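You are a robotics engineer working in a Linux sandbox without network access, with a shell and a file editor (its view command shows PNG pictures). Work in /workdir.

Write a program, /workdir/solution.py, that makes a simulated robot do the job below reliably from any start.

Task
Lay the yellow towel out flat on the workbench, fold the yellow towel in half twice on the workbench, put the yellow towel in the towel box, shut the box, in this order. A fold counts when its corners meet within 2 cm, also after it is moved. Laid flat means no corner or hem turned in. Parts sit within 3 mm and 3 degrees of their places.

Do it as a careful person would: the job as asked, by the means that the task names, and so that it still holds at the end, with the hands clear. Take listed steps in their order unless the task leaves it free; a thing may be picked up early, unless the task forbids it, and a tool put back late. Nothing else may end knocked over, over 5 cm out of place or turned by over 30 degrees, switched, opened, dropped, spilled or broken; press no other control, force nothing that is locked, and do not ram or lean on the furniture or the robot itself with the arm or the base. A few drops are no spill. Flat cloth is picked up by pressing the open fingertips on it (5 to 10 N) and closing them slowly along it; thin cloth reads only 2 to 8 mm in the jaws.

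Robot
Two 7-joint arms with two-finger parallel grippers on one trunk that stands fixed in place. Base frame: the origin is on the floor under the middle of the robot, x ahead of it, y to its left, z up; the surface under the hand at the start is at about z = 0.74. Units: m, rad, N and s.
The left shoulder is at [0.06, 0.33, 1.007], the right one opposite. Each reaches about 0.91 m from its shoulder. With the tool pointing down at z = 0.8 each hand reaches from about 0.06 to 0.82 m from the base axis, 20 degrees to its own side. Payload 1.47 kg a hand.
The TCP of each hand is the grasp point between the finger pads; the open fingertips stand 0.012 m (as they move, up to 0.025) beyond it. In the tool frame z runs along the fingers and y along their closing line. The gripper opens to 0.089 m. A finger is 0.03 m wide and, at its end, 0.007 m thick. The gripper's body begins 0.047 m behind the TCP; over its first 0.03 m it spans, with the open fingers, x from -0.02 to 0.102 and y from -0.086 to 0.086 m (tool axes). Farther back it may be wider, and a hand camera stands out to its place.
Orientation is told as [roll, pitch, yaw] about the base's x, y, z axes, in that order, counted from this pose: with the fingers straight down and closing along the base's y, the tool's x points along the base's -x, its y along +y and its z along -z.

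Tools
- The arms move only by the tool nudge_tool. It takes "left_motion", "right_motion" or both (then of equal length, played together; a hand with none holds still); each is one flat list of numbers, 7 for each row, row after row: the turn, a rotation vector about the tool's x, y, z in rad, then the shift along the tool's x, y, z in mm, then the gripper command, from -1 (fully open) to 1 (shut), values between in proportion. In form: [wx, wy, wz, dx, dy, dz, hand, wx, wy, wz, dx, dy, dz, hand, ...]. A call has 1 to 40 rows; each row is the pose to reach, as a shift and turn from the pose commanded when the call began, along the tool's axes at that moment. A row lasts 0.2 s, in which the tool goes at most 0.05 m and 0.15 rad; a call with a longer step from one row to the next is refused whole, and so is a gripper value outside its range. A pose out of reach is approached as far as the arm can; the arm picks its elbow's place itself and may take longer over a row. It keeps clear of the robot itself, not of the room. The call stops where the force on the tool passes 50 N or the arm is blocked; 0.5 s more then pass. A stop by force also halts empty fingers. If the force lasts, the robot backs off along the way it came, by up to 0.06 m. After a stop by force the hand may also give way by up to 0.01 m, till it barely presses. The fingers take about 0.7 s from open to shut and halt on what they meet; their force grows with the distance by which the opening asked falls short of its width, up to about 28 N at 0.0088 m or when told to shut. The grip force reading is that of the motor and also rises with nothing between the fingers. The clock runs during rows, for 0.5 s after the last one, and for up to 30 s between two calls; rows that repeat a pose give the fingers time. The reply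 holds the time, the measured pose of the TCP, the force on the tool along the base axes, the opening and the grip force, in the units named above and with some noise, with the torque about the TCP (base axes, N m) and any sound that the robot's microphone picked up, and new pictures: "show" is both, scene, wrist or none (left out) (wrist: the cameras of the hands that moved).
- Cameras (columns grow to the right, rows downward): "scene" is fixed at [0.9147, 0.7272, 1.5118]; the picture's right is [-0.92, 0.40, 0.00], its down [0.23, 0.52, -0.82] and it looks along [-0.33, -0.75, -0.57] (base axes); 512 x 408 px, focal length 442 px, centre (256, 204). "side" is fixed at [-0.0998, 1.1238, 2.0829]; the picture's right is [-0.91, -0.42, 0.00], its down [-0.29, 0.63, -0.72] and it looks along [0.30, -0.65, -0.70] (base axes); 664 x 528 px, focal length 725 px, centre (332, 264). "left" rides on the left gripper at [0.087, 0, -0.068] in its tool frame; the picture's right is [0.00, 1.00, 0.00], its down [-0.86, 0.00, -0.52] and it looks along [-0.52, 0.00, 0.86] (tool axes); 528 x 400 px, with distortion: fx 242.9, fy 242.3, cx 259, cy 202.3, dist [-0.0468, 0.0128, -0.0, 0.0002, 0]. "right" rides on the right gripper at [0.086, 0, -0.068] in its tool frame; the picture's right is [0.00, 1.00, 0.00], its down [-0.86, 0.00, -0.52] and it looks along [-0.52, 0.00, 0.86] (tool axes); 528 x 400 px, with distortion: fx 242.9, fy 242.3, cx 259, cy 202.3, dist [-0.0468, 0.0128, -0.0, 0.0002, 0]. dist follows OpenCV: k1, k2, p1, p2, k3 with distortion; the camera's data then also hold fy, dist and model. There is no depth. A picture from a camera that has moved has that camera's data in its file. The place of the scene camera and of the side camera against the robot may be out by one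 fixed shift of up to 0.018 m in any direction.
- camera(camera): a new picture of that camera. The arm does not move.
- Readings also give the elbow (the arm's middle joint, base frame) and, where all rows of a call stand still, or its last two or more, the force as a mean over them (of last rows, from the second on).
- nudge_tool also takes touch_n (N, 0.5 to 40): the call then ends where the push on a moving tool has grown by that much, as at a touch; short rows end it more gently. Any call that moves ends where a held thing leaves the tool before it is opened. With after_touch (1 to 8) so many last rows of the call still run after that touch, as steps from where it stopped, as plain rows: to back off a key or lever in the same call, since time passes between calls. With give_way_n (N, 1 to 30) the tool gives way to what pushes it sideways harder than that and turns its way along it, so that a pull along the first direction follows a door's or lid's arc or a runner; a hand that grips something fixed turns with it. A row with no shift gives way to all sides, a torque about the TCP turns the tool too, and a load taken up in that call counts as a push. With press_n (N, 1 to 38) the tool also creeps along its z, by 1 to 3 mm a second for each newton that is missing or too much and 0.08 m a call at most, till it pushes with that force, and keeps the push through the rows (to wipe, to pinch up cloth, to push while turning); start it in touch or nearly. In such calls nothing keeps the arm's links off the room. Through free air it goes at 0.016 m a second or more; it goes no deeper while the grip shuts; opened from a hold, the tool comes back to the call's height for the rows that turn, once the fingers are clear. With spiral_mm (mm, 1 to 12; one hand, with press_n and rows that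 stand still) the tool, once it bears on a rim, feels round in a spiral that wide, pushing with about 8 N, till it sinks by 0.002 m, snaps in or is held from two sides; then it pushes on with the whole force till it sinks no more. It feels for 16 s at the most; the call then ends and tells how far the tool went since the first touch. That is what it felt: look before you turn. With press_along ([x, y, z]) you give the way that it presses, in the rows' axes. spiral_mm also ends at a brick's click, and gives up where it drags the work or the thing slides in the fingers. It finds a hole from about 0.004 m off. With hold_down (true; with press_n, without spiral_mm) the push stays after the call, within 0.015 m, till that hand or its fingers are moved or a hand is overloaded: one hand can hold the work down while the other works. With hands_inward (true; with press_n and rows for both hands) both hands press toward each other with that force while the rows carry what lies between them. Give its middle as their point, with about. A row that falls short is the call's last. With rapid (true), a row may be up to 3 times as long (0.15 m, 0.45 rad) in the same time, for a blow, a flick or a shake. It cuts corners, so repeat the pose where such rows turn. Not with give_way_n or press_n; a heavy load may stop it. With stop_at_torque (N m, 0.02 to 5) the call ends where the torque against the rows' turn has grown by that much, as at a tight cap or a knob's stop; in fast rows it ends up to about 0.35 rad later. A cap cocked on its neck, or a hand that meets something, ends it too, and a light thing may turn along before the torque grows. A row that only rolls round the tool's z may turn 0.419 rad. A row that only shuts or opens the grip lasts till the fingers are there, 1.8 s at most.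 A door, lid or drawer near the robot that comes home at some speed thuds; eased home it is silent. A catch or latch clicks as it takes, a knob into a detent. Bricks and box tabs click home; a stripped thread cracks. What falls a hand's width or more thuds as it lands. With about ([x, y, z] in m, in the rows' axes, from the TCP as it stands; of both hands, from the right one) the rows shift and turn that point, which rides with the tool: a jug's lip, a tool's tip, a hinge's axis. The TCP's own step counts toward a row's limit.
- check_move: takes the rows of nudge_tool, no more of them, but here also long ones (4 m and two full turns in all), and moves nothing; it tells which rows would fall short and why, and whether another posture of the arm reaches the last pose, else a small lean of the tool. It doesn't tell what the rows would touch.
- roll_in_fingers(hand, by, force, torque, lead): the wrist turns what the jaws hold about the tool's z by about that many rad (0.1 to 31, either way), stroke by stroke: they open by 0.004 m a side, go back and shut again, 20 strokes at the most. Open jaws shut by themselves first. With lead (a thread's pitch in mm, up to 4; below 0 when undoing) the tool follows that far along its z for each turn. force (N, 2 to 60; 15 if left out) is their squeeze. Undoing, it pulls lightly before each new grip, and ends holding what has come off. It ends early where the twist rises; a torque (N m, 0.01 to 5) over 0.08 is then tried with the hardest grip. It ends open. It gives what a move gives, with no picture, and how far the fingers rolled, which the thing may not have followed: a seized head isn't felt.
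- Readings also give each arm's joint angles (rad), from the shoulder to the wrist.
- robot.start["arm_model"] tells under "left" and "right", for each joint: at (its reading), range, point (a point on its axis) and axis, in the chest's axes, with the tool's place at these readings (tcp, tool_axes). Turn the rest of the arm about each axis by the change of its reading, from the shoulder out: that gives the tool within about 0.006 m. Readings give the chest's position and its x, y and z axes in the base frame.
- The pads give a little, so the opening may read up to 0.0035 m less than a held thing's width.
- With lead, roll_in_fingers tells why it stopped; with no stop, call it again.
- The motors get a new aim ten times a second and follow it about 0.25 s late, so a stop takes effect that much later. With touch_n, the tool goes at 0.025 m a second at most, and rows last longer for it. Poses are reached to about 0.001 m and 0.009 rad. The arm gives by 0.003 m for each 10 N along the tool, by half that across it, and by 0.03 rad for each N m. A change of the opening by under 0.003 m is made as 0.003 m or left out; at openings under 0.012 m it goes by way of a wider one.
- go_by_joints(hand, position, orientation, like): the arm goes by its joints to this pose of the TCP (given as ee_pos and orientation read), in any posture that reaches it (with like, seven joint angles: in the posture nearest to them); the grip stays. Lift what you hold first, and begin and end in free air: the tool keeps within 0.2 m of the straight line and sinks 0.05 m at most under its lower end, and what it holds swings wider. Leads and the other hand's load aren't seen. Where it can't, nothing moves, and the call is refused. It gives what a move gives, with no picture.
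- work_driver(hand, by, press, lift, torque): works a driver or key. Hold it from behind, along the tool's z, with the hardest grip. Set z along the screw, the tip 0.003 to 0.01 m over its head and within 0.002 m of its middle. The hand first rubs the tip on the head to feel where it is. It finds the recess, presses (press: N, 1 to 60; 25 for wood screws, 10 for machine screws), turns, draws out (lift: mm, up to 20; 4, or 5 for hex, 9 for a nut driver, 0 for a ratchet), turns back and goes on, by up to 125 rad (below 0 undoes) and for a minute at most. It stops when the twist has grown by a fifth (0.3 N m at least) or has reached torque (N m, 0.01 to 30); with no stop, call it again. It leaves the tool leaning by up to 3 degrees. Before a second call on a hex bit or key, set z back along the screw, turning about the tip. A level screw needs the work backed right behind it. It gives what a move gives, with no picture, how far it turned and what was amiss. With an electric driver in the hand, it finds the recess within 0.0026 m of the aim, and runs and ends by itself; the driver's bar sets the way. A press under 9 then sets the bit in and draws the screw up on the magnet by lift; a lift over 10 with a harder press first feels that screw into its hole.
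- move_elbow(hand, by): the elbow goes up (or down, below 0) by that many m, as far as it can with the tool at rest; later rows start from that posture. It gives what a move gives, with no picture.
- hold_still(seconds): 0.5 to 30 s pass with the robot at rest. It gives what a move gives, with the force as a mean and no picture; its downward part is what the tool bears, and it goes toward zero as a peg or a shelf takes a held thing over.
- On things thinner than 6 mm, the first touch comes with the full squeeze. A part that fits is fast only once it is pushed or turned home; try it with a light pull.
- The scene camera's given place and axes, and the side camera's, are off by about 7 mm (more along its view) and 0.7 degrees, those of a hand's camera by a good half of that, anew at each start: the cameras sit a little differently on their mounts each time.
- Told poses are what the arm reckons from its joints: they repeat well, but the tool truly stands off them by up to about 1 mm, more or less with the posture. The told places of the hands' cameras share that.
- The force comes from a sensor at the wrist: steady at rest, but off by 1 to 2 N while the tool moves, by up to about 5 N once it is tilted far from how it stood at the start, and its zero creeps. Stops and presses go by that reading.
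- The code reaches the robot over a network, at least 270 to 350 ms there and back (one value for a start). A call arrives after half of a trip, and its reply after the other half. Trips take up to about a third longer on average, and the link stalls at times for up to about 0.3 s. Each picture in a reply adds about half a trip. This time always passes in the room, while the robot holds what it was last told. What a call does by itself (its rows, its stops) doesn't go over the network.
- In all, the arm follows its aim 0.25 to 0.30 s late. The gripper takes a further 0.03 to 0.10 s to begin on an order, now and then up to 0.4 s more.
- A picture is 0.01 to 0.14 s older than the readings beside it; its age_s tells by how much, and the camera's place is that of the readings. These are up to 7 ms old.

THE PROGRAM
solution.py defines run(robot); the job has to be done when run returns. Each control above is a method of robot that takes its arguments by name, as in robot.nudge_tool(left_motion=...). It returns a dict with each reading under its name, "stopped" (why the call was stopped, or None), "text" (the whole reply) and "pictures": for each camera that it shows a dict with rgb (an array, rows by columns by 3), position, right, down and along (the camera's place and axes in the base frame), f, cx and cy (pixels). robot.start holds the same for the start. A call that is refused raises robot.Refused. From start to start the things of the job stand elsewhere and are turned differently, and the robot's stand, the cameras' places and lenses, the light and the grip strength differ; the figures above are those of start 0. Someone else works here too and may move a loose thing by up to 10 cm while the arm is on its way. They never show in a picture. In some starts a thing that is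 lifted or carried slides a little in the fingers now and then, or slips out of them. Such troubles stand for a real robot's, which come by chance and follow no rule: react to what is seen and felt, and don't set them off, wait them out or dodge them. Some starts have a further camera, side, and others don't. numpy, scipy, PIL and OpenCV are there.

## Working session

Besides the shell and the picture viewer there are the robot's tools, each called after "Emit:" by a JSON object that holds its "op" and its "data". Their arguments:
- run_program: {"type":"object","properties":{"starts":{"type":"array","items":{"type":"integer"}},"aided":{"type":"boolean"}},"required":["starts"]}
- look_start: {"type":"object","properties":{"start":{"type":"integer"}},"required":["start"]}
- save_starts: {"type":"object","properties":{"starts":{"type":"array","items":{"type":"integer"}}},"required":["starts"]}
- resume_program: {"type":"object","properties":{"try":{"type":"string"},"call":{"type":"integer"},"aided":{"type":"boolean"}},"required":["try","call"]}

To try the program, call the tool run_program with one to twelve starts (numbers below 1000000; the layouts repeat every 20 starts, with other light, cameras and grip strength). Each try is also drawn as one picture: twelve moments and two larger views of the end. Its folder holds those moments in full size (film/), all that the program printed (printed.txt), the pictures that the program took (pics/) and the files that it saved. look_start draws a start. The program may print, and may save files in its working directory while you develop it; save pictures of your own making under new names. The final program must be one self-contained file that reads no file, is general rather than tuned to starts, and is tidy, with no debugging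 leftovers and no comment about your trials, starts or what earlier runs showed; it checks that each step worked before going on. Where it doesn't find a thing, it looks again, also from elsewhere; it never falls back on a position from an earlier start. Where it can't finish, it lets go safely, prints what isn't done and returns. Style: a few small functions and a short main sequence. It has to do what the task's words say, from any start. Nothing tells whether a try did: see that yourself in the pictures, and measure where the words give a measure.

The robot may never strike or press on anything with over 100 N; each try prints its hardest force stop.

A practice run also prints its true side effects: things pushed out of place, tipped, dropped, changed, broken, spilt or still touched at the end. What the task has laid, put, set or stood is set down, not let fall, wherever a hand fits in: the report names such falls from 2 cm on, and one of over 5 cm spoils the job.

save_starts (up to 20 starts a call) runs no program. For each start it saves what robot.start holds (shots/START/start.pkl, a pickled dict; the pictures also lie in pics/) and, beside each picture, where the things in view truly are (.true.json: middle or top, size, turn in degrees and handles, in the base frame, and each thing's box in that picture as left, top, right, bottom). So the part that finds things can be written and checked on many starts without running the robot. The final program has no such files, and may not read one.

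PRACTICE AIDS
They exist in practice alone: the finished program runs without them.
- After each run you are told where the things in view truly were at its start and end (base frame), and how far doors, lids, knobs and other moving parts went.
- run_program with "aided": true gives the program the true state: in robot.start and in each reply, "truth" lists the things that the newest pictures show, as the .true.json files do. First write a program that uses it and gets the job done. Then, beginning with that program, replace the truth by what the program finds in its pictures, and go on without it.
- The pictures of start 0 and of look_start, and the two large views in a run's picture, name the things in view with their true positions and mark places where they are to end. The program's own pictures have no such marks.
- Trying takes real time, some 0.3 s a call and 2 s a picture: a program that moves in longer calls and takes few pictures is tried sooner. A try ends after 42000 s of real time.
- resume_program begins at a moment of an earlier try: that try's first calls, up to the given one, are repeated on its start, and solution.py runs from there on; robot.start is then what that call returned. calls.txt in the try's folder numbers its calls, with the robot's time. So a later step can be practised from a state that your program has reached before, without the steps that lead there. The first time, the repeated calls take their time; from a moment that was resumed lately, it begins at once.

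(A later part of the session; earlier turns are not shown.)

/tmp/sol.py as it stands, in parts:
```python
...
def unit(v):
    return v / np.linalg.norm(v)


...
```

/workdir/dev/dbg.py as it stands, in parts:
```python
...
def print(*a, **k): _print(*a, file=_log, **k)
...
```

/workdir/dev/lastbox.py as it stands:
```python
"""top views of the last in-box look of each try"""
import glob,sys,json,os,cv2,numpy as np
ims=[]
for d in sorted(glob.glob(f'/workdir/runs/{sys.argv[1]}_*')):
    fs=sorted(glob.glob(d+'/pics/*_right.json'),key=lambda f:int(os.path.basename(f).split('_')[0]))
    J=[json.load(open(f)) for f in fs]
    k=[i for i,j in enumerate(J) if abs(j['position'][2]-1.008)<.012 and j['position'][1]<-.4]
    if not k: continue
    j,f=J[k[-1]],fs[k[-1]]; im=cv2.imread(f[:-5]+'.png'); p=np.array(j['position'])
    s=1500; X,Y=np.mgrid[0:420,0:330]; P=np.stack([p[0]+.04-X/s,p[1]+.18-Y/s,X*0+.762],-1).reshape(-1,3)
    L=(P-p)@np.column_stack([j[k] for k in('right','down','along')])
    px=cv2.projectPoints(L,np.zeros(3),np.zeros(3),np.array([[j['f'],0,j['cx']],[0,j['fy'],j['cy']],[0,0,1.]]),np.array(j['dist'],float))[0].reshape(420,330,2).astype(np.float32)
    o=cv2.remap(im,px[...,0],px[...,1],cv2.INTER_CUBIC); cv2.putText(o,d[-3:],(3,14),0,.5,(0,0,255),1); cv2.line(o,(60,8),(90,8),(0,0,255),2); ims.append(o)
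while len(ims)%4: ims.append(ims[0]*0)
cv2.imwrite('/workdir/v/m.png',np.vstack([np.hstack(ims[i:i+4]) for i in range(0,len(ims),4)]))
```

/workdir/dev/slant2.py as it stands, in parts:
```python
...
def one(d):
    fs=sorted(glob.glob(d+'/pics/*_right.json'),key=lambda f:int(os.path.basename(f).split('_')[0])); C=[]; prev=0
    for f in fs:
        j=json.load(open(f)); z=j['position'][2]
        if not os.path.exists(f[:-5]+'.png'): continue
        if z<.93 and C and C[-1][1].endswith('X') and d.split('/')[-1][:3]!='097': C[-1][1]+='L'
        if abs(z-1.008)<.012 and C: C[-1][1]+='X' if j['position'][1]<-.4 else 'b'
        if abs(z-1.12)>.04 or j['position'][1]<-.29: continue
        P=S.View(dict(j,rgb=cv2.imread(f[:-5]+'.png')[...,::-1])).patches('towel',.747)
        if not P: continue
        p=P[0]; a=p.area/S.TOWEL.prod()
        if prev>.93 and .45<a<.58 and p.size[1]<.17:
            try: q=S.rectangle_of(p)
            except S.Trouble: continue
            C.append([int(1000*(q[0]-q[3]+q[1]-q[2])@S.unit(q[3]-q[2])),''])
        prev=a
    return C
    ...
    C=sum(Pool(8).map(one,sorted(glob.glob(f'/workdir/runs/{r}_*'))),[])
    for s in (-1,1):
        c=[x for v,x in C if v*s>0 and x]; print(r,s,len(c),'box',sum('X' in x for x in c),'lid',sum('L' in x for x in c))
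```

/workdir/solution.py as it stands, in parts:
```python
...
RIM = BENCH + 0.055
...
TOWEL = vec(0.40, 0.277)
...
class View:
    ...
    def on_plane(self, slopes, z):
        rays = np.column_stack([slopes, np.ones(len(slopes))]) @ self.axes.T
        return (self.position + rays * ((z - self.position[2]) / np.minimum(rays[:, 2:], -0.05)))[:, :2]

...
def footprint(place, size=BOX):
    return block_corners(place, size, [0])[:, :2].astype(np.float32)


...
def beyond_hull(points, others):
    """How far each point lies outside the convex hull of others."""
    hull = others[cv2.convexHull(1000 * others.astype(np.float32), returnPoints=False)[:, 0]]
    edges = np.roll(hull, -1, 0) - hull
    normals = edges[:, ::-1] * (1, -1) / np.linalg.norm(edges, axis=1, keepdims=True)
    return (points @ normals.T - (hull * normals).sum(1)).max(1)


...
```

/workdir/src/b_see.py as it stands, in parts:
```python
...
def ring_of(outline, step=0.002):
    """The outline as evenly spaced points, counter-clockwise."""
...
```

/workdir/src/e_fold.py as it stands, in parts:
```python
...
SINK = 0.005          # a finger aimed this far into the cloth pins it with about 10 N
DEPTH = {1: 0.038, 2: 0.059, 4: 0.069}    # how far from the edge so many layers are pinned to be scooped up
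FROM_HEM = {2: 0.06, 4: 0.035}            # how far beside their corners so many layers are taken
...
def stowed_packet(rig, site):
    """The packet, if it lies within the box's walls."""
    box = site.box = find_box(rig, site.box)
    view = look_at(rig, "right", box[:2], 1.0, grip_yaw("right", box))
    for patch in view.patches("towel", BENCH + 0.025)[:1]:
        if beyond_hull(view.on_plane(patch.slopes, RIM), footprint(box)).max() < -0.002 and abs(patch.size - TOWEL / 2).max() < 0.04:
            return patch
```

```bash
cd /workdir && python3 - <<'E'
s=open('dev/slant2.py').read()
s=s.replace("C.append([int(1000*(q[0]-q[3]+q[1]-q[2])@S.unit(q[3]-q[2])),''])","""u=S.unit(q[3]-q[2]); o,a_=((S.ring_of(p.outline)-q[2])@np.array([-u,(-u[1],u[0])]).T).T
            C.append([int(1000*(q[0]-q[3]+q[1]-q[2])@u),'',1e3*o[abs(a_-.06)<.018].max(initial=-.01),1e3*o[(abs(a_-.06)<.015)&(o>-.04)].mean(),1e3*o[(abs(a_-.035)<.015)&(o>-.04)].mean()])""")
s=s[:s.index('    for s in (-1,1)')]+"""    for s in (-1,1):
        for name,t in (('rej',lambda x:x=='b'),('box',lambda x:x.endswith('X')),('lid',lambda x:'L' in x)):
            c=np.array([[r[0],*r[2:]] for r in C if r[0]*s>0 and t(r[1])]); print(r,s,name,len(c),c.mean(0).round(1),c.std(0).round(1))
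"""
open('dev/slant3.py','w').write(s)
E
timeout 560 python3 dev/slant3.py 087 098
```

```text
087 -1 rej 3 [-21.7   5.3   3.6   2.1] [4.  1.1 0.9 0.8]
087 -1 box 2 [-22.    3.9   2.3   1.8] [3.  0.8 1.1 1.2]
087 -1 lid 4 [-21.2   5.4   3.5   2.6] [1.9 1.7 2.  1.2]
087 1 rej 1 [15.  -1.1 -3.7  0.1] [0. 0. 0. 0.]
087 1 box 4 [20.2 -3.7 -5.6 -2.6] [1.8 1.1 1.3 1.2]
087 1 lid 8 [18.6 -4.7 -6.4 -3.4] [3.2 0.6 1.  0.6]
098 -1 rej 12 [-22.9   4.6   2.8   1.8] [6.2 2.2 1.8 1. ]
098 -1 box 4 [-23.2   7.1   5.3   3.7] [2.2 0.9 0.7 0.4]
098 -1 lid 8 [-21.2   4.3   2.8   2.3] [3.3 2.1 1.9 1.1]
098 1 rej 9 [16.2 -3.2 -5.  -1.9] [8.4 2.  2.6 1.8]
098 1 box 5 [16.4 -3.6 -5.8 -2.2] [2.4 1.7 1.5 1.8]
098 1 lid 3 [16.  -3.6 -5.5 -2.4] [1.6 1.5 1.5 1.8]
```

```bash
cd /workdir && python3 - <<'E'
p='src/e_fold.py'; s=open(p).read()
def rep(a,b):
    global s
    assert s.count(a)==1,a
    s=s.replace(a,b)
rep('DEPTH = {1: 0.038, 2: 0.059, 4: 0.069}','DEPTH = {1: 0.038, 2: 0.060, 4: 0.069}')
rep('''    """The packet, if it lies within the box's walls."""''','''    """The packet, if it lies within the box's walls with nothing tucked under."""''')
rep('''        if beyond_hull(view.on_plane(patch.slopes, RIM), footprint(box)).max() < -0.002 and abs(patch.size - TOWEL / 2).max() < 0.04:
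''','''        full_size = abs(patch.size - TOWEL / 2).max() < 0.04 and patch.area > 0.945 * TOWEL.prod() / 4
        if full_size and beyond_hull(view.on_plane(patch.slopes, RIM), footprint(box)).max() < -0.002:
''')
open(p,'w').write(s)
E
cat src/[a-y]_*.py > solution.py; python3 -c "import solution" && cp solution.py dev/solution_099.py; diff dev/solution_098.py solution.py; df -h /workdir | tail -1
```

```text
789c789
< DEPTH = {1: 0.038, 2: 0.059, 4: 0.069}    # how far from the edge so many layers are pinned to be scooped up
---
> DEPTH = {1: 0.038, 2: 0.060, 4: 0.069}    # how far from the edge so many layers are pinned to be scooped up
984c984
<     """The packet, if it lies within the box's walls."""
---
>     """The packet, if it lies within the box's walls with nothing tucked under."""
988c988,989
<         if beyond_hull(view.on_plane(patch.slopes, RIM), footprint(box)).max() < -0.002 and abs(patch.size - TOWEL / 2).max() < 0.04:
---
>         full_size = abs(patch.size - TOWEL / 2).max() < 0.04 and patch.area > 0.945 * TOWEL.prod() / 4
>         if full_size and beyond_hull(view.on_plane(patch.slopes, RIM), footprint(box)).max() < -0.002:
/dev/vda        252G  5.1G   77G   7% /
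```

Emit:
{"op": "run_program", "data": {"starts": [148,149,150,151,152,153,154,155,156,157,158,159]}}

```text
start 148: the program ran to its end; ended at 563 s after 224 calls; force stops 0; side effects: none; picture: runs/099_start148/film.png
truly, at the start (base frame, m): yellow towel middle [0.658, 0.233, 0.762], its own corners [[0.687, 0.18, 0.76], [0.759, 0.304, 0.796], [0.557, 0.317, 0.776], [0.564, 0.138, 0.747]], 32% lying open; workbench top [0.597, -0.195, 0.74], turned -90.0 degrees; towel box top [0.417, -0.535, 0.745], turned -90.0 degrees; towel box lid middle [0.379, 0.177, 0.757], turned -2.0 degrees; drip tray middle [0.658, 0.23, 0.754], turned -87.0 degrees
truly, at the end (base frame, m): yellow towel middle [0.409, -0.531, 0.758], its own corners [[0.504, -0.603, 0.765], [0.514, -0.589, 0.759], [0.5, -0.594, 0.754], [0.5, -0.602, 0.749]], 27% lying open; workbench top [0.597, -0.195, 0.74], turned -90.0 degrees; towel box top [0.417, -0.535, 0.745], turned -90.0 degrees; towel box lid middle [0.418, -0.535, 0.805], turned 90.0 degrees; towel box middle [0.417, -0.535, 0.767], turned -90.0 degrees
Trying again: the fingers missed the knob
Trying again: stopped in row 3 (right hand): the held thing left the tool; the commanded pose is now the measured one
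The towel lies folded in the shut box.

start 149: the program ran to its end; ended at 377 s after 155 calls; force stops 0; side effects: none; picture: runs/099_start149/film.png
truly, at the start (base frame, m): yellow towel middle [0.571, 0.186, 0.762], its own corners [[0.602, 0.134, 0.76], [0.67, 0.261, 0.796], [0.468, 0.267, 0.776], [0.481, 0.088, 0.747]], 33% lying open; workbench top [0.597, -0.195, 0.74], turned -90.0 degrees; towel box top [0.417, -0.535, 0.745], turned -90.0 degrees; towel box lid middle [0.344, 0.198, 0.757], turned 0.0 degrees; drip tray middle [0.571, 0.183, 0.754], turned -86.0 degrees; towel box middle [0.417, -0.535, 0.767], turned -90.0 degrees
truly, at the end (base frame, m): yellow towel middle [0.408, -0.528, 0.757], its own corners [[0.502, -0.602, 0.767], [0.51, -0.593, 0.756], [0.497, -0.595, 0.754], [0.497, -0.598, 0.748]], 27% lying open; workbench top [0.597, -0.195, 0.74], turned -90.0 degrees; towel box top [0.417, -0.535, 0.745], turned -90.0 degrees; towel box lid middle [0.418, -0.535, 0.805], turned 90.0 degrees; towel box middle [0.417, -0.535, 0.767], turned -90.0 degrees
The towel lies folded in the shut box.

start 150: the program ran to its end; ended at 624 s after 248 calls; force stops 0; side effects: none; picture: runs/099_start150/film.png
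truly, at the start (base frame, m): yellow towel middle [0.705, 0.164, 0.762], its own corners [[0.698, 0.103, 0.76], [0.829, 0.163, 0.796], [0.672, 0.29, 0.776], [0.574, 0.14, 0.747]], 33% lying open; workbench top [0.697, -0.195, 0.74], turned -90.0 degrees; towel box top [0.517, -0.535, 0.745], turned -90.0 degrees; towel box lid middle [0.436, 0.186, 0.757], turned -2.0 degrees; drip tray middle [0.703, 0.161, 0.754], turned -123.0 degrees
truly, at the end (base frame, m): yellow towel middle [0.513, -0.531, 0.758], its own corners [[0.61, -0.587, 0.748], [0.606, -0.588, 0.753], [0.612, -0.596, 0.757], [0.611, -0.603, 0.763]], 28% lying open; workbench top [0.697, -0.195, 0.74], turned -90.0 degrees; towel box top [0.517, -0.534, 0.745], turned -90.0 degrees; towel box lid middle [0.518, -0.533, 0.805], turned 90.0 degrees; towel box middle [0.517, -0.534, 0.767], turned -90.0 degrees
Trying again: a layer of the packet slipped from the fingers
The towel lies folded in the shut box.

start 151: the program ran to its end; ended at 1142 s after 449 calls; force stops 0; side effects: none; picture: runs/099_start151/film.png
truly, at the start (base frame, m): yellow towel middle [0.607, 0.361, 0.762], its own corners [[0.636, 0.308, 0.76], [0.709, 0.431, 0.796], [0.507, 0.446, 0.776], [0.513, 0.267, 0.747]], 32% lying open; workbench top [0.597, -0.095, 0.74], turned -90.0 degrees; towel box top [0.417, -0.435, 0.745], turned -90.0 degrees; towel box lid middle [0.339, 0.215, 0.757], turned 167.0 degrees; drip tray middle [0.607, 0.358, 0.754], turned -88.0 degrees; towel box middle [0.417, -0.435, 0.767], turned -90.0 degrees
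truly, at the end (base frame, m): yellow towel middle [0.411, -0.432, 0.758], its own corners [[0.513, -0.494, 0.759], [0.512, -0.493, 0.767], [0.502, -0.493, 0.748], [0.511, -0.492, 0.753]], 27% lying open; workbench top [0.597, -0.095, 0.74], turned -90.0 degrees; towel box top [0.417, -0.435, 0.745], turned -90.0 degrees; towel box lid middle [0.416, -0.436, 0.805], turned -90.0 degrees; towel box middle [0.417, -0.435, 0.767], turned -90.0 degrees; drip tray middle [0.607, 0.358, 0.754], turned -88.0 degrees
Trying again: the corners of the folds do not meet
Trying again: the fingers found no cloth
Trying again: stopped in row 14 (left hand): the held thing left the tool; the commanded pose is now the measured one
Trying again: the fingers found no cloth
Trying again: the hems of the first fold do not meet
Trying again: the fingers found no cloth
Trying again: the fingers found no cloth
The towel lies folded in the shut box.

start 152: the program ran to its end; ended at 630 s after 253 calls; force stops 0; side effects: none; picture: runs/099_start152/film.png
truly, at the start (base frame, m): yellow towel middle [0.738, 0.248, 0.762], its own corners [[0.79, 0.215, 0.76], [0.793, 0.359, 0.796], [0.61, 0.273, 0.776], [0.703, 0.119, 0.747]], 33% lying open; workbench top [0.697, -0.145, 0.74], turned -90.0 degrees; towel box top [0.517, -0.485, 0.745], turned -90.0 degrees; towel box lid middle [0.471, 0.198, 0.757], turned -7.0 degrees; drip tray middle [0.74, 0.245, 0.754], turned -59.0 degrees; towel box middle [0.517, -0.485, 0.767], turned -90.0 degrees
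truly, at the end (base frame, m): yellow towel middle [0.507, -0.482, 0.758], its own corners [[0.601, -0.557, 0.767], [0.602, -0.552, 0.757], [0.601, -0.548, 0.752], [0.594, -0.551, 0.748]], 27% lying open; workbench top [0.697, -0.145, 0.74], turned -90.0 degrees; towel box top [0.517, -0.485, 0.745], turned -90.0 degrees; towel box lid middle [0.518, -0.486, 0.805], turned 90.0 degrees; towel box middle [0.517, -0.485, 0.767], turned -90.0 degrees
Trying again: the fingers found no cloth
Trying again: the fingers found no cloth
Trying again: stopped in row 6 (right hand): the held thing left the tool; the commanded pose is now the measured one
The towel lies folded in the shut box.

start 153: the program ran to its end; ended at 728 s after 279 calls; force stops 0; side effects: none; picture: runs/099_start153/film.png
truly, at the start (base frame, m): yellow towel middle [0.692, 0.226, 0.762], its own corners [[0.713, 0.169, 0.76], [0.803, 0.28, 0.796], [0.606, 0.324, 0.776], [0.585, 0.146, 0.747]], 33% lying open; workbench top [0.597, -0.195, 0.74], turned -90.0 degrees; towel box top [0.417, -0.535, 0.745], turned -90.0 degrees; towel box lid middle [0.346, 0.171, 0.757], turned 175.0 degrees; drip tray middle [0.692, 0.223, 0.754], turned -96.0 degrees
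truly, at the end (base frame, m): yellow towel middle [0.416, -0.527, 0.758], its own corners [[0.498, -0.599, 0.748], [0.507, -0.594, 0.748], [0.502, -0.604, 0.758], [0.51, -0.604, 0.763]], 27% lying open; workbench top [0.597, -0.195, 0.74], turned -90.0 degrees; towel box top [0.417, -0.535, 0.745], turned -90.0 degrees; towel box lid middle [0.418, -0.536, 0.805], turned -90.0 degrees; towel box middle [0.417, -0.535, 0.767], turned -90.0 degrees
Trying again: a layer of the packet slipped from the fingers
Trying again: stopped in row 5 (right hand): the held thing left the tool; the commanded pose is now the measured one
The towel lies folded in the shut box.

start 154: the program ran to its end; ended at 872 s after 337 calls; force stops 0; side effects: none; picture: runs/099_start154/film.png
truly, at the start (base frame, m): yellow towel middle [0.602, 0.137, 0.762], its own corners [[0.633, 0.084, 0.76], [0.702, 0.21, 0.796], [0.5, 0.218, 0.776], [0.511, 0.039, 0.747]], 32% lying open; workbench top [0.647, -0.245, 0.74], turned -90.0 degrees; towel box top [0.467, -0.585, 0.745], turned -90.0 degrees; towel box lid middle [0.377, 0.119, 0.757], turned -2.0 degrees; drip tray middle [0.603, 0.133, 0.754], turned -86.0 degrees
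truly, at the end (base frame, m): yellow towel middle [0.46, -0.58, 0.758], its own corners [[0.542, -0.657, 0.762], [0.557, -0.647, 0.764], [0.546, -0.657, 0.748], [0.558, -0.648, 0.75]], 27% lying open; workbench top [0.647, -0.245, 0.74], turned -90.0 degrees; towel box top [0.467, -0.585, 0.745], turned -90.0 degrees; towel box lid middle [0.467, -0.585, 0.805], turned 90.0 degrees; towel box middle [0.467, -0.585, 0.767], turned -90.0 degrees
Trying again: the corners of the folds do not meet
Trying again: the fingers found no cloth
Trying again: the fingers missed the knob
The towel lies folded in the shut box.

start 155: the program ran to its end; ended at 795 s after 302 calls; force stops 0; side effects: none; picture: runs/099_start155/film.png
truly, at the start (base frame, m): yellow towel middle [0.669, 0.32, 0.762], its own corners [[0.697, 0.266, 0.76], [0.773, 0.388, 0.796], [0.572, 0.408, 0.776], [0.573, 0.228, 0.747]], 32% lying open; workbench top [0.697, -0.145, 0.74], turned -90.0 degrees; towel box top [0.517, -0.485, 0.745], turned -90.0 degrees; towel box lid middle [0.423, 0.242, 0.757], turned -7.0 degrees; drip tray middle [0.669, 0.317, 0.754], turned -89.0 degrees; towel box middle [0.517, -0.485, 0.767], turned -90.0 degrees
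truly, at the end (base frame, m): yellow towel middle [0.515, -0.487, 0.758], its own corners [[0.606, -0.555, 0.748], [0.615, -0.553, 0.752], [0.61, -0.556, 0.76], [0.608, -0.549, 0.769]], 25% lying open; workbench top [0.697, -0.145, 0.74], turned -90.0 degrees; towel box lid middle [0.517, -0.485, 0.805], turned 90.0 degrees; towel box middle [0.517, -0.485, 0.767], turned -90.0 degrees
Trying again: the corners of the folds do not meet
Trying again: stopped in row 15 (right hand): the held thing left the tool; the commanded pose is now the measured one
The towel lies folded in the shut box.

start 156: the program ran to its end; ended at 1090 s after 413 calls; force stops 0; side effects: none; picture: runs/099_start156/film.png
truly, at the start (base frame, m): yellow towel middle [0.716, 0.22, 0.762], its own corners [[0.749, 0.169, 0.76], [0.811, 0.298, 0.796], [0.609, 0.296, 0.776], [0.63, 0.117, 0.747]], 32% lying open; workbench top [0.597, -0.195, 0.74], turned -90.0 degrees; towel box top [0.417, -0.535, 0.745], turned -90.0 degrees; towel box lid middle [0.37, 0.198, 0.757], turned 2.0 degrees; drip tray middle [0.716, 0.217, 0.754], turned -83.0 degrees
truly, at the end (base frame, m): yellow towel middle [0.414, -0.531, 0.758], its own corners [[0.504, -0.6, 0.748], [0.511, -0.599, 0.752], [0.509, -0.593, 0.759], [0.516, -0.59, 0.764]], 26% lying open; workbench top [0.597, -0.195, 0.74], turned -90.0 degrees; towel box lid middle [0.419, -0.534, 0.805], turned 90.0 degrees; towel box middle [0.417, -0.535, 0.767], turned -90.0 degrees
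Trying again: a layer of the packet slipped from the fingers
Trying again: the corners of the folds do not meet
Trying again: the fingers found no cloth
Trying again: the fingers found no cloth
Trying again: the fingers found no cloth
The towel lies folded in the shut box.

start 157: the program ran to its end; ended at 4297 s after 1523 calls; force stops 0; side effects: none; picture: runs/099_start157/film.png
truly, at the start (base frame, m): yellow towel middle [0.717, 0.131, 0.762], its own corners [[0.72, 0.07, 0.76], [0.839, 0.151, 0.796], [0.663, 0.25, 0.776], [0.591, 0.086, 0.747]], 33% lying open; workbench top [0.647, -0.295, 0.74], turned -90.0 degrees; towel box top [0.467, -0.635, 0.745], turned -90.0 degrees; towel box lid middle [0.422, 0.105, 0.757], turned -2.0 degrees; towel box middle [0.467, -0.635, 0.767], turned -90.0 degrees
truly, at the end (base frame, m): yellow towel middle [0.462, -0.632, 0.757], its own corners [[0.565, -0.693, 0.759], [0.564, -0.693, 0.765], [0.555, -0.693, 0.748], [0.563, -0.692, 0.754]], 27% lying open; workbench top [0.647, -0.295, 0.74], turned -90.0 degrees; towel box top [0.467, -0.635, 0.745], turned -90.0 degrees; towel box lid middle [0.469, -0.637, 0.805], turned 90.0 degrees; towel box middle [0.467, -0.635, 0.767], turned -90.0 degrees
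Trying again: the fingers found no cloth
Trying again: the fingers found no cloth
Trying again: the fingers found no cloth
Trying again: the fingers found no cloth
Trying again: the corners of the folds do not meet
Trying again: the corners of the folds do not meet
Trying again: stopped in row 14 (right hand): the held thing left the tool; the commanded pose is now the measured one
Trying again: the hems of the first fold do not meet
Trying again: the corners of the folds do not meet
Trying again: the corners of the folds do not meet
Trying again: the fingers found no cloth
Trying again: the corners of the folds do not meet
Trying again: the fingers found no cloth
Trying again: stopped in row 16 (left hand): the held thing left the tool; the commanded pose is now the measured one
Trying again: the hems of the first fold do not meet
Trying again: stopped in row 3 (right hand): the held thing left the tool; the commanded pose is now the measured one
Trying again: stopped in row 9 (left hand): the held thing left the tool; the commanded pose is now the measured one
Trying again: stopped in row 4 (right hand): the held thing left the tool; the commanded pose is now the measured one
Trying again: a layer of the packet slipped from the fingers
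Trying again: the hems of the first fold do not meet
The towel lies folded in the shut box.

start 158: the program ran to its end; ended at 871 s after 325 calls; force stops 0; side effects: none; picture: runs/099_start158/film.png
truly, at the start (base frame, m): yellow towel middle [0.695, 0.134, 0.762], its own corners [[0.699, 0.074, 0.76], [0.817, 0.156, 0.796], [0.639, 0.253, 0.776], [0.57, 0.087, 0.747]], 32% lying open; workbench top [0.647, -0.245, 0.74], turned -90.0 degrees; towel box top [0.467, -0.585, 0.745], turned -90.0 degrees; towel box lid middle [0.415, 0.118, 0.757], turned 3.0 degrees
truly, at the end (base frame, m): yellow towel middle [0.461, -0.577, 0.757], its own corners [[0.559, -0.644, 0.752], [0.55, -0.645, 0.748], [0.548, -0.646, 0.765], [0.561, -0.649, 0.757]], 28% lying open; workbench top [0.647, -0.245, 0.74], turned -90.0 degrees; towel box top [0.467, -0.585, 0.745], turned -90.0 degrees; towel box lid middle [0.467, -0.585, 0.805], turned 90.0 degrees; towel box middle [0.467, -0.585, 0.767], turned -90.0 degrees
Trying again: the corners of the folds do not meet
Trying again: the corners of the folds do not meet
Trying again: the fingers found no cloth
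The towel lies folded in the shut box.

start 159: the program ran to its end; ended at 960 s after 349 calls; force stops 0; side effects: none; picture: runs/099_start159/film.png
truly, at the start (base frame, m): yellow towel middle [0.633, 0.241, 0.762], its own corners [[0.671, 0.193, 0.76], [0.721, 0.328, 0.796], [0.52, 0.307, 0.776], [0.557, 0.132, 0.747]], 32% lying open; workbench top [0.597, -0.195, 0.74], turned -90.0 degrees; towel box top [0.417, -0.535, 0.745], turned -90.0 degrees; towel box lid middle [0.374, 0.197, 0.757], turned -1.0 degrees; drip tray middle [0.634, 0.238, 0.754], turned -78.0 degrees
truly, at the end (base frame, m): yellow towel middle [0.422, -0.53, 0.759], its own corners [[0.517, -0.597, 0.76], [0.514, -0.597, 0.765], [0.517, -0.591, 0.748], [0.522, -0.592, 0.754]], 27% lying open; workbench top [0.597, -0.195, 0.74], turned -90.0 degrees; towel box top [0.417, -0.535, 0.745], turned -90.0 degrees; towel box lid middle [0.417, -0.535, 0.805], turned 90.0 degrees; towel box middle [0.417, -0.535, 0.767], turned -90.0 degrees
Trying again: the fingers found no cloth
Trying again: the corners of the folds do not meet
The towel lies folded in the shut box.
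```

```bash
cd /workdir && python3 - <<'E'
import numpy as np, itertools
D={148:([[0.504,-0.603,0.765],[0.514,-0.589,0.759],[0.5,-0.594,0.754],[0.5,-0.602,0.749]],(.418,-.535),(.417,-.535)),
149:([[0.502,-0.602,0.767],[0.51,-0.593,0.756],[0.497,-0.595,0.754],[0.497,-0.598,0.748]],(.418,-.535),(.417,-.535)),
150:([[0.61,-0.587,0.748],[0.606,-0.588,0.753],[0.612,-0.596,0.757],[0.611,-0.603,0.763]],(.518,-.533),(.517,-.534)),
151:([[0.513,-0.494,0.759],[0.512,-0.493,0.767],[0.502,-0.493,0.748],[0.511,-0.492,0.753]],(.416,-.436),(.417,-.435)),
152:([[0.601,-0.557,0.767],[0.602,-0.552,0.757],[0.601,-0.548,0.752],[0.594,-0.551,0.748]],(.518,-.486),(.517,-.485)),
153:([[0.498,-0.599,0.748],[0.507,-0.594,0.748],[0.502,-0.604,0.758],[0.51,-0.604,0.763]],(.418,-.536),(.417,-.535)),
154:([[0.542,-0.657,0.762],[0.557,-0.647,0.764],[0.546,-0.657,0.748],[0.558,-0.648,0.75]],(.467,-.585),(.467,-.585)),
155:([[0.606,-0.555,0.748],[0.615,-0.553,0.752],[0.61,-0.556,0.76],[0.608,-0.549,0.769]],(.517,-.485),(.517,-.485)),
156:([[0.504,-0.6,0.748],[0.511,-0.599,0.752],[0.509,-0.593,0.759],[0.516,-0.59,0.764]],(.419,-.534),(.417,-.535)),
157:([[0.565,-0.693,0.759],[0.564,-0.693,0.765],[0.555,-0.693,0.748],[0.563,-0.692,0.754]],(.469,-.637),(.467,-.635)),
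158:([[0.559,-0.644,0.752],[0.55,-0.645,0.748],[0.548,-0.646,0.765],[0.561,-0.649,0.757]],(.467,-.585),(.467,-.585)),
159:([[0.517,-0.597,0.76],[0.514,-0.597,0.765],[0.517,-0.591,0.748],[0.522,-0.592,0.754]],(.417,-.535),(.417,-.535))}
for k,(c,l,b) in D.items():
    c=np.array(c); P=list(itertools.combinations(c,2))
    print(k,'level %.1f 3D %.1f lid %.1f'%(1e3*max(np.linalg.norm((a-b)[:2]) for a,b in P),1e3*max(np.linalg.norm(a-b) for a,b in P),1e3*np.linalg.norm(np.subtract(l,b))))
E
python3 dev/lastbox.py 099; python3 -c "
import cv2;i=cv2.imread('/workdir/v/m.png');cv2.imwrite('/workdir/v/m.png',cv2.resize(i,None,fx=.8,fy=.8,interpolation=cv2.INTER_AREA))"
```

```text
148 level 19.1 3D 21.6 lid 1.0
149 level 13.9 3D 20.0 lid 1.0
150 level 16.0 3D 22.0 lid 1.4
151 level 11.0 3D 21.5 lid 1.4
152 level 9.2 3D 21.1 lid 1.4
153 level 13.0 3D 19.8 lid 1.4
154 level 18.4 3D 21.9 lid 0.0
155 level 9.2 3D 21.9 lid 0.0
156 level 15.6 3D 22.4 lid 2.2
157 level 10.0 3D 19.2 lid 2.8
158 level 13.3 3D 17.1 lid 0.0
159 level 9.4 3D 18.3 lid 0.0
```

View /workdir/v/m.png

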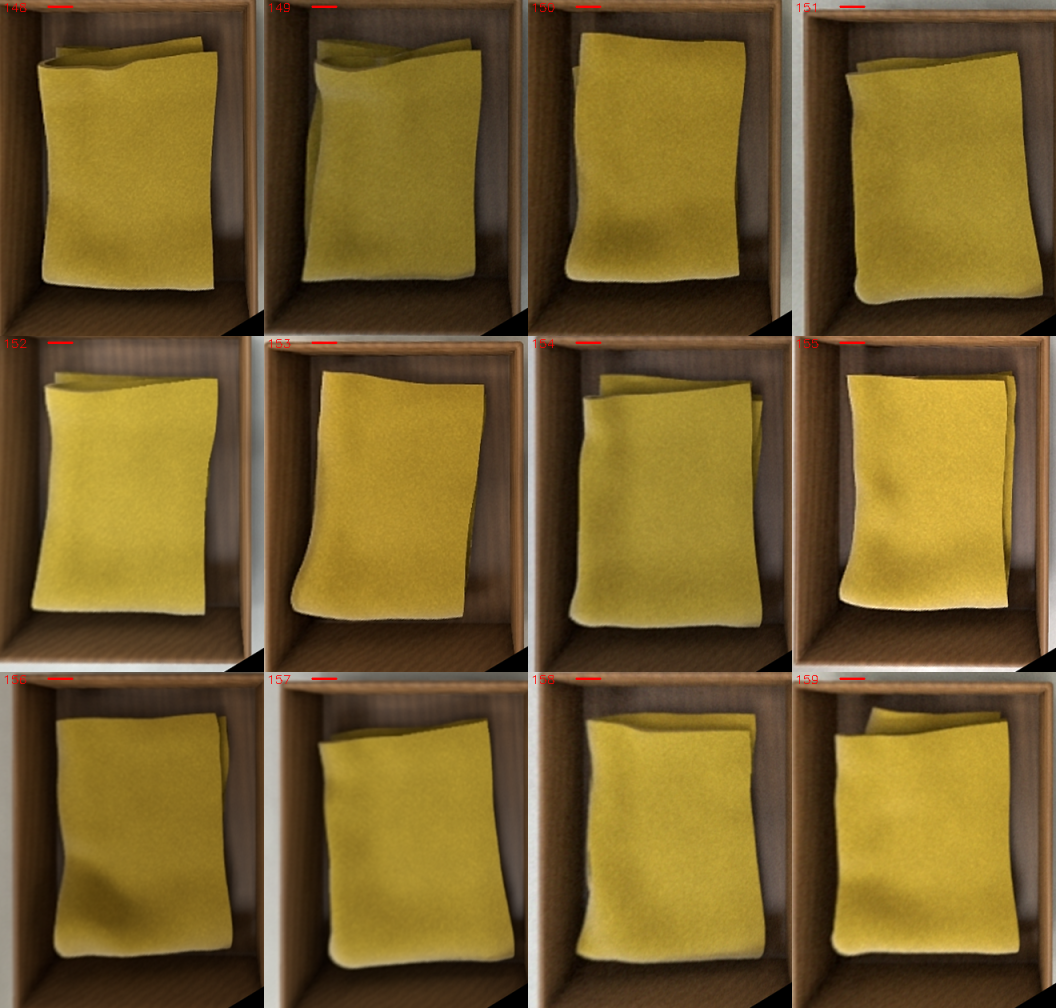

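View /workdir/runs/099_start157/film.png

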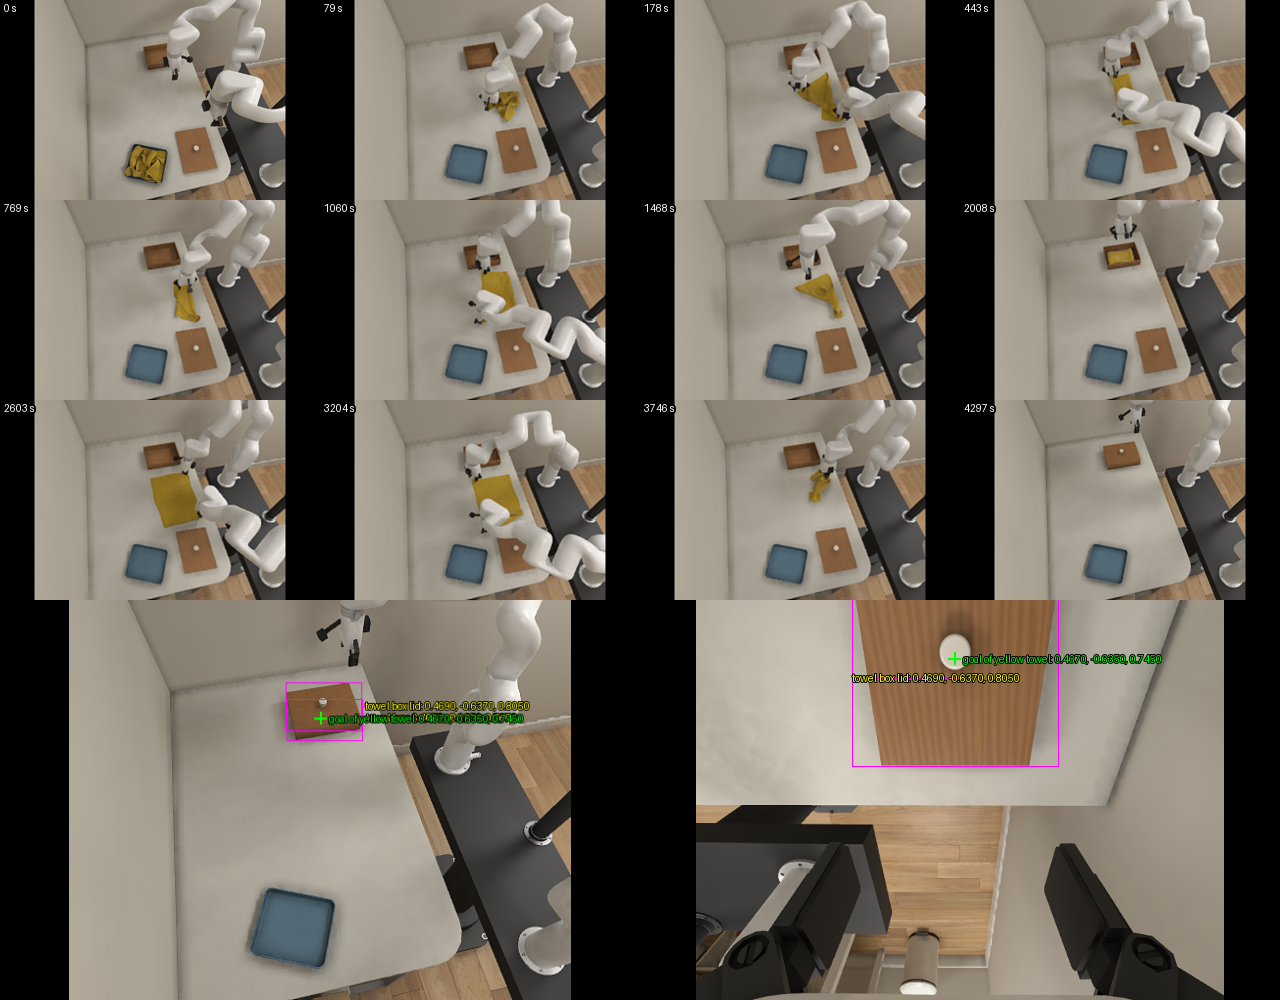

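```bash
cd /workdir && cmp solution.py runs/099_start159/solution.py && echo same && wc -l solution.py && grep -nE "open\(|imwrite|imread|pickle|truth|np\.load|np\.save|TODO|debug" solution.py; grep -n "print(" solution.py; for d in runs/099_start*; do echo ${d: -3} refold $(grep -cE "do not meet|layer of" $d/printed.txt) slip $(grep -cE "left the tool|slipped" $d/printed.txt) miss $(grep -cE "no cloth|missed" $d/printed.txt); done
```

```text
same
1155 solution.py
345:def footprint(place, size=BOX):
363:        corners = footprint(place, BOX + 2 * margin)
581:        return footprint(self.box)[:, 1].max()
586:        return min(footprint(self.lid)[:, 1].min(), tray[:, 1].min(initial=1))
612:        fingers = lambda beyond: footprint(vec(*xy, heading(closing)), (gap + 2 * beyond, 0.036))
613:        lid = footprint(self.lid)
615:        return not (on_edge or overlap(fingers(0.025), footprint(self.box)) or overlap(fingers(0.012), self.tray))
769:    print("Trying again:", trouble)
989:        if full_size and beyond_hull(view.on_plane(patch.slopes, RIM), footprint(box)).max() < -0.002:
1042:    if footprint(site.lid)[:, 1].min() - site.right < TOWEL[0] + 0.10:
1044:        shift_lid(rig, site, min(goals, key=lambda goal: overlap(footprint(goal), site.tray)))
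1151:        print("The towel lies folded in the shut box.")
1153:        print("Not done:", trouble)
148 refold 0 slip 1 miss 1
149 refold 0 slip 0 miss 0
150 refold 1 slip 1 miss 0
151 refold 2 slip 1 miss 4
152 refold 0 slip 1 miss 2
153 refold 1 slip 2 miss 0
154 refold 1 slip 0 miss 2
155 refold 1 slip 1 miss 0
156 refold 2 slip 1 miss 3
157 refold 9 slip 6 miss 6
158 refold 2 slip 0 miss 1
159 refold 1 slip 0 miss 1
```

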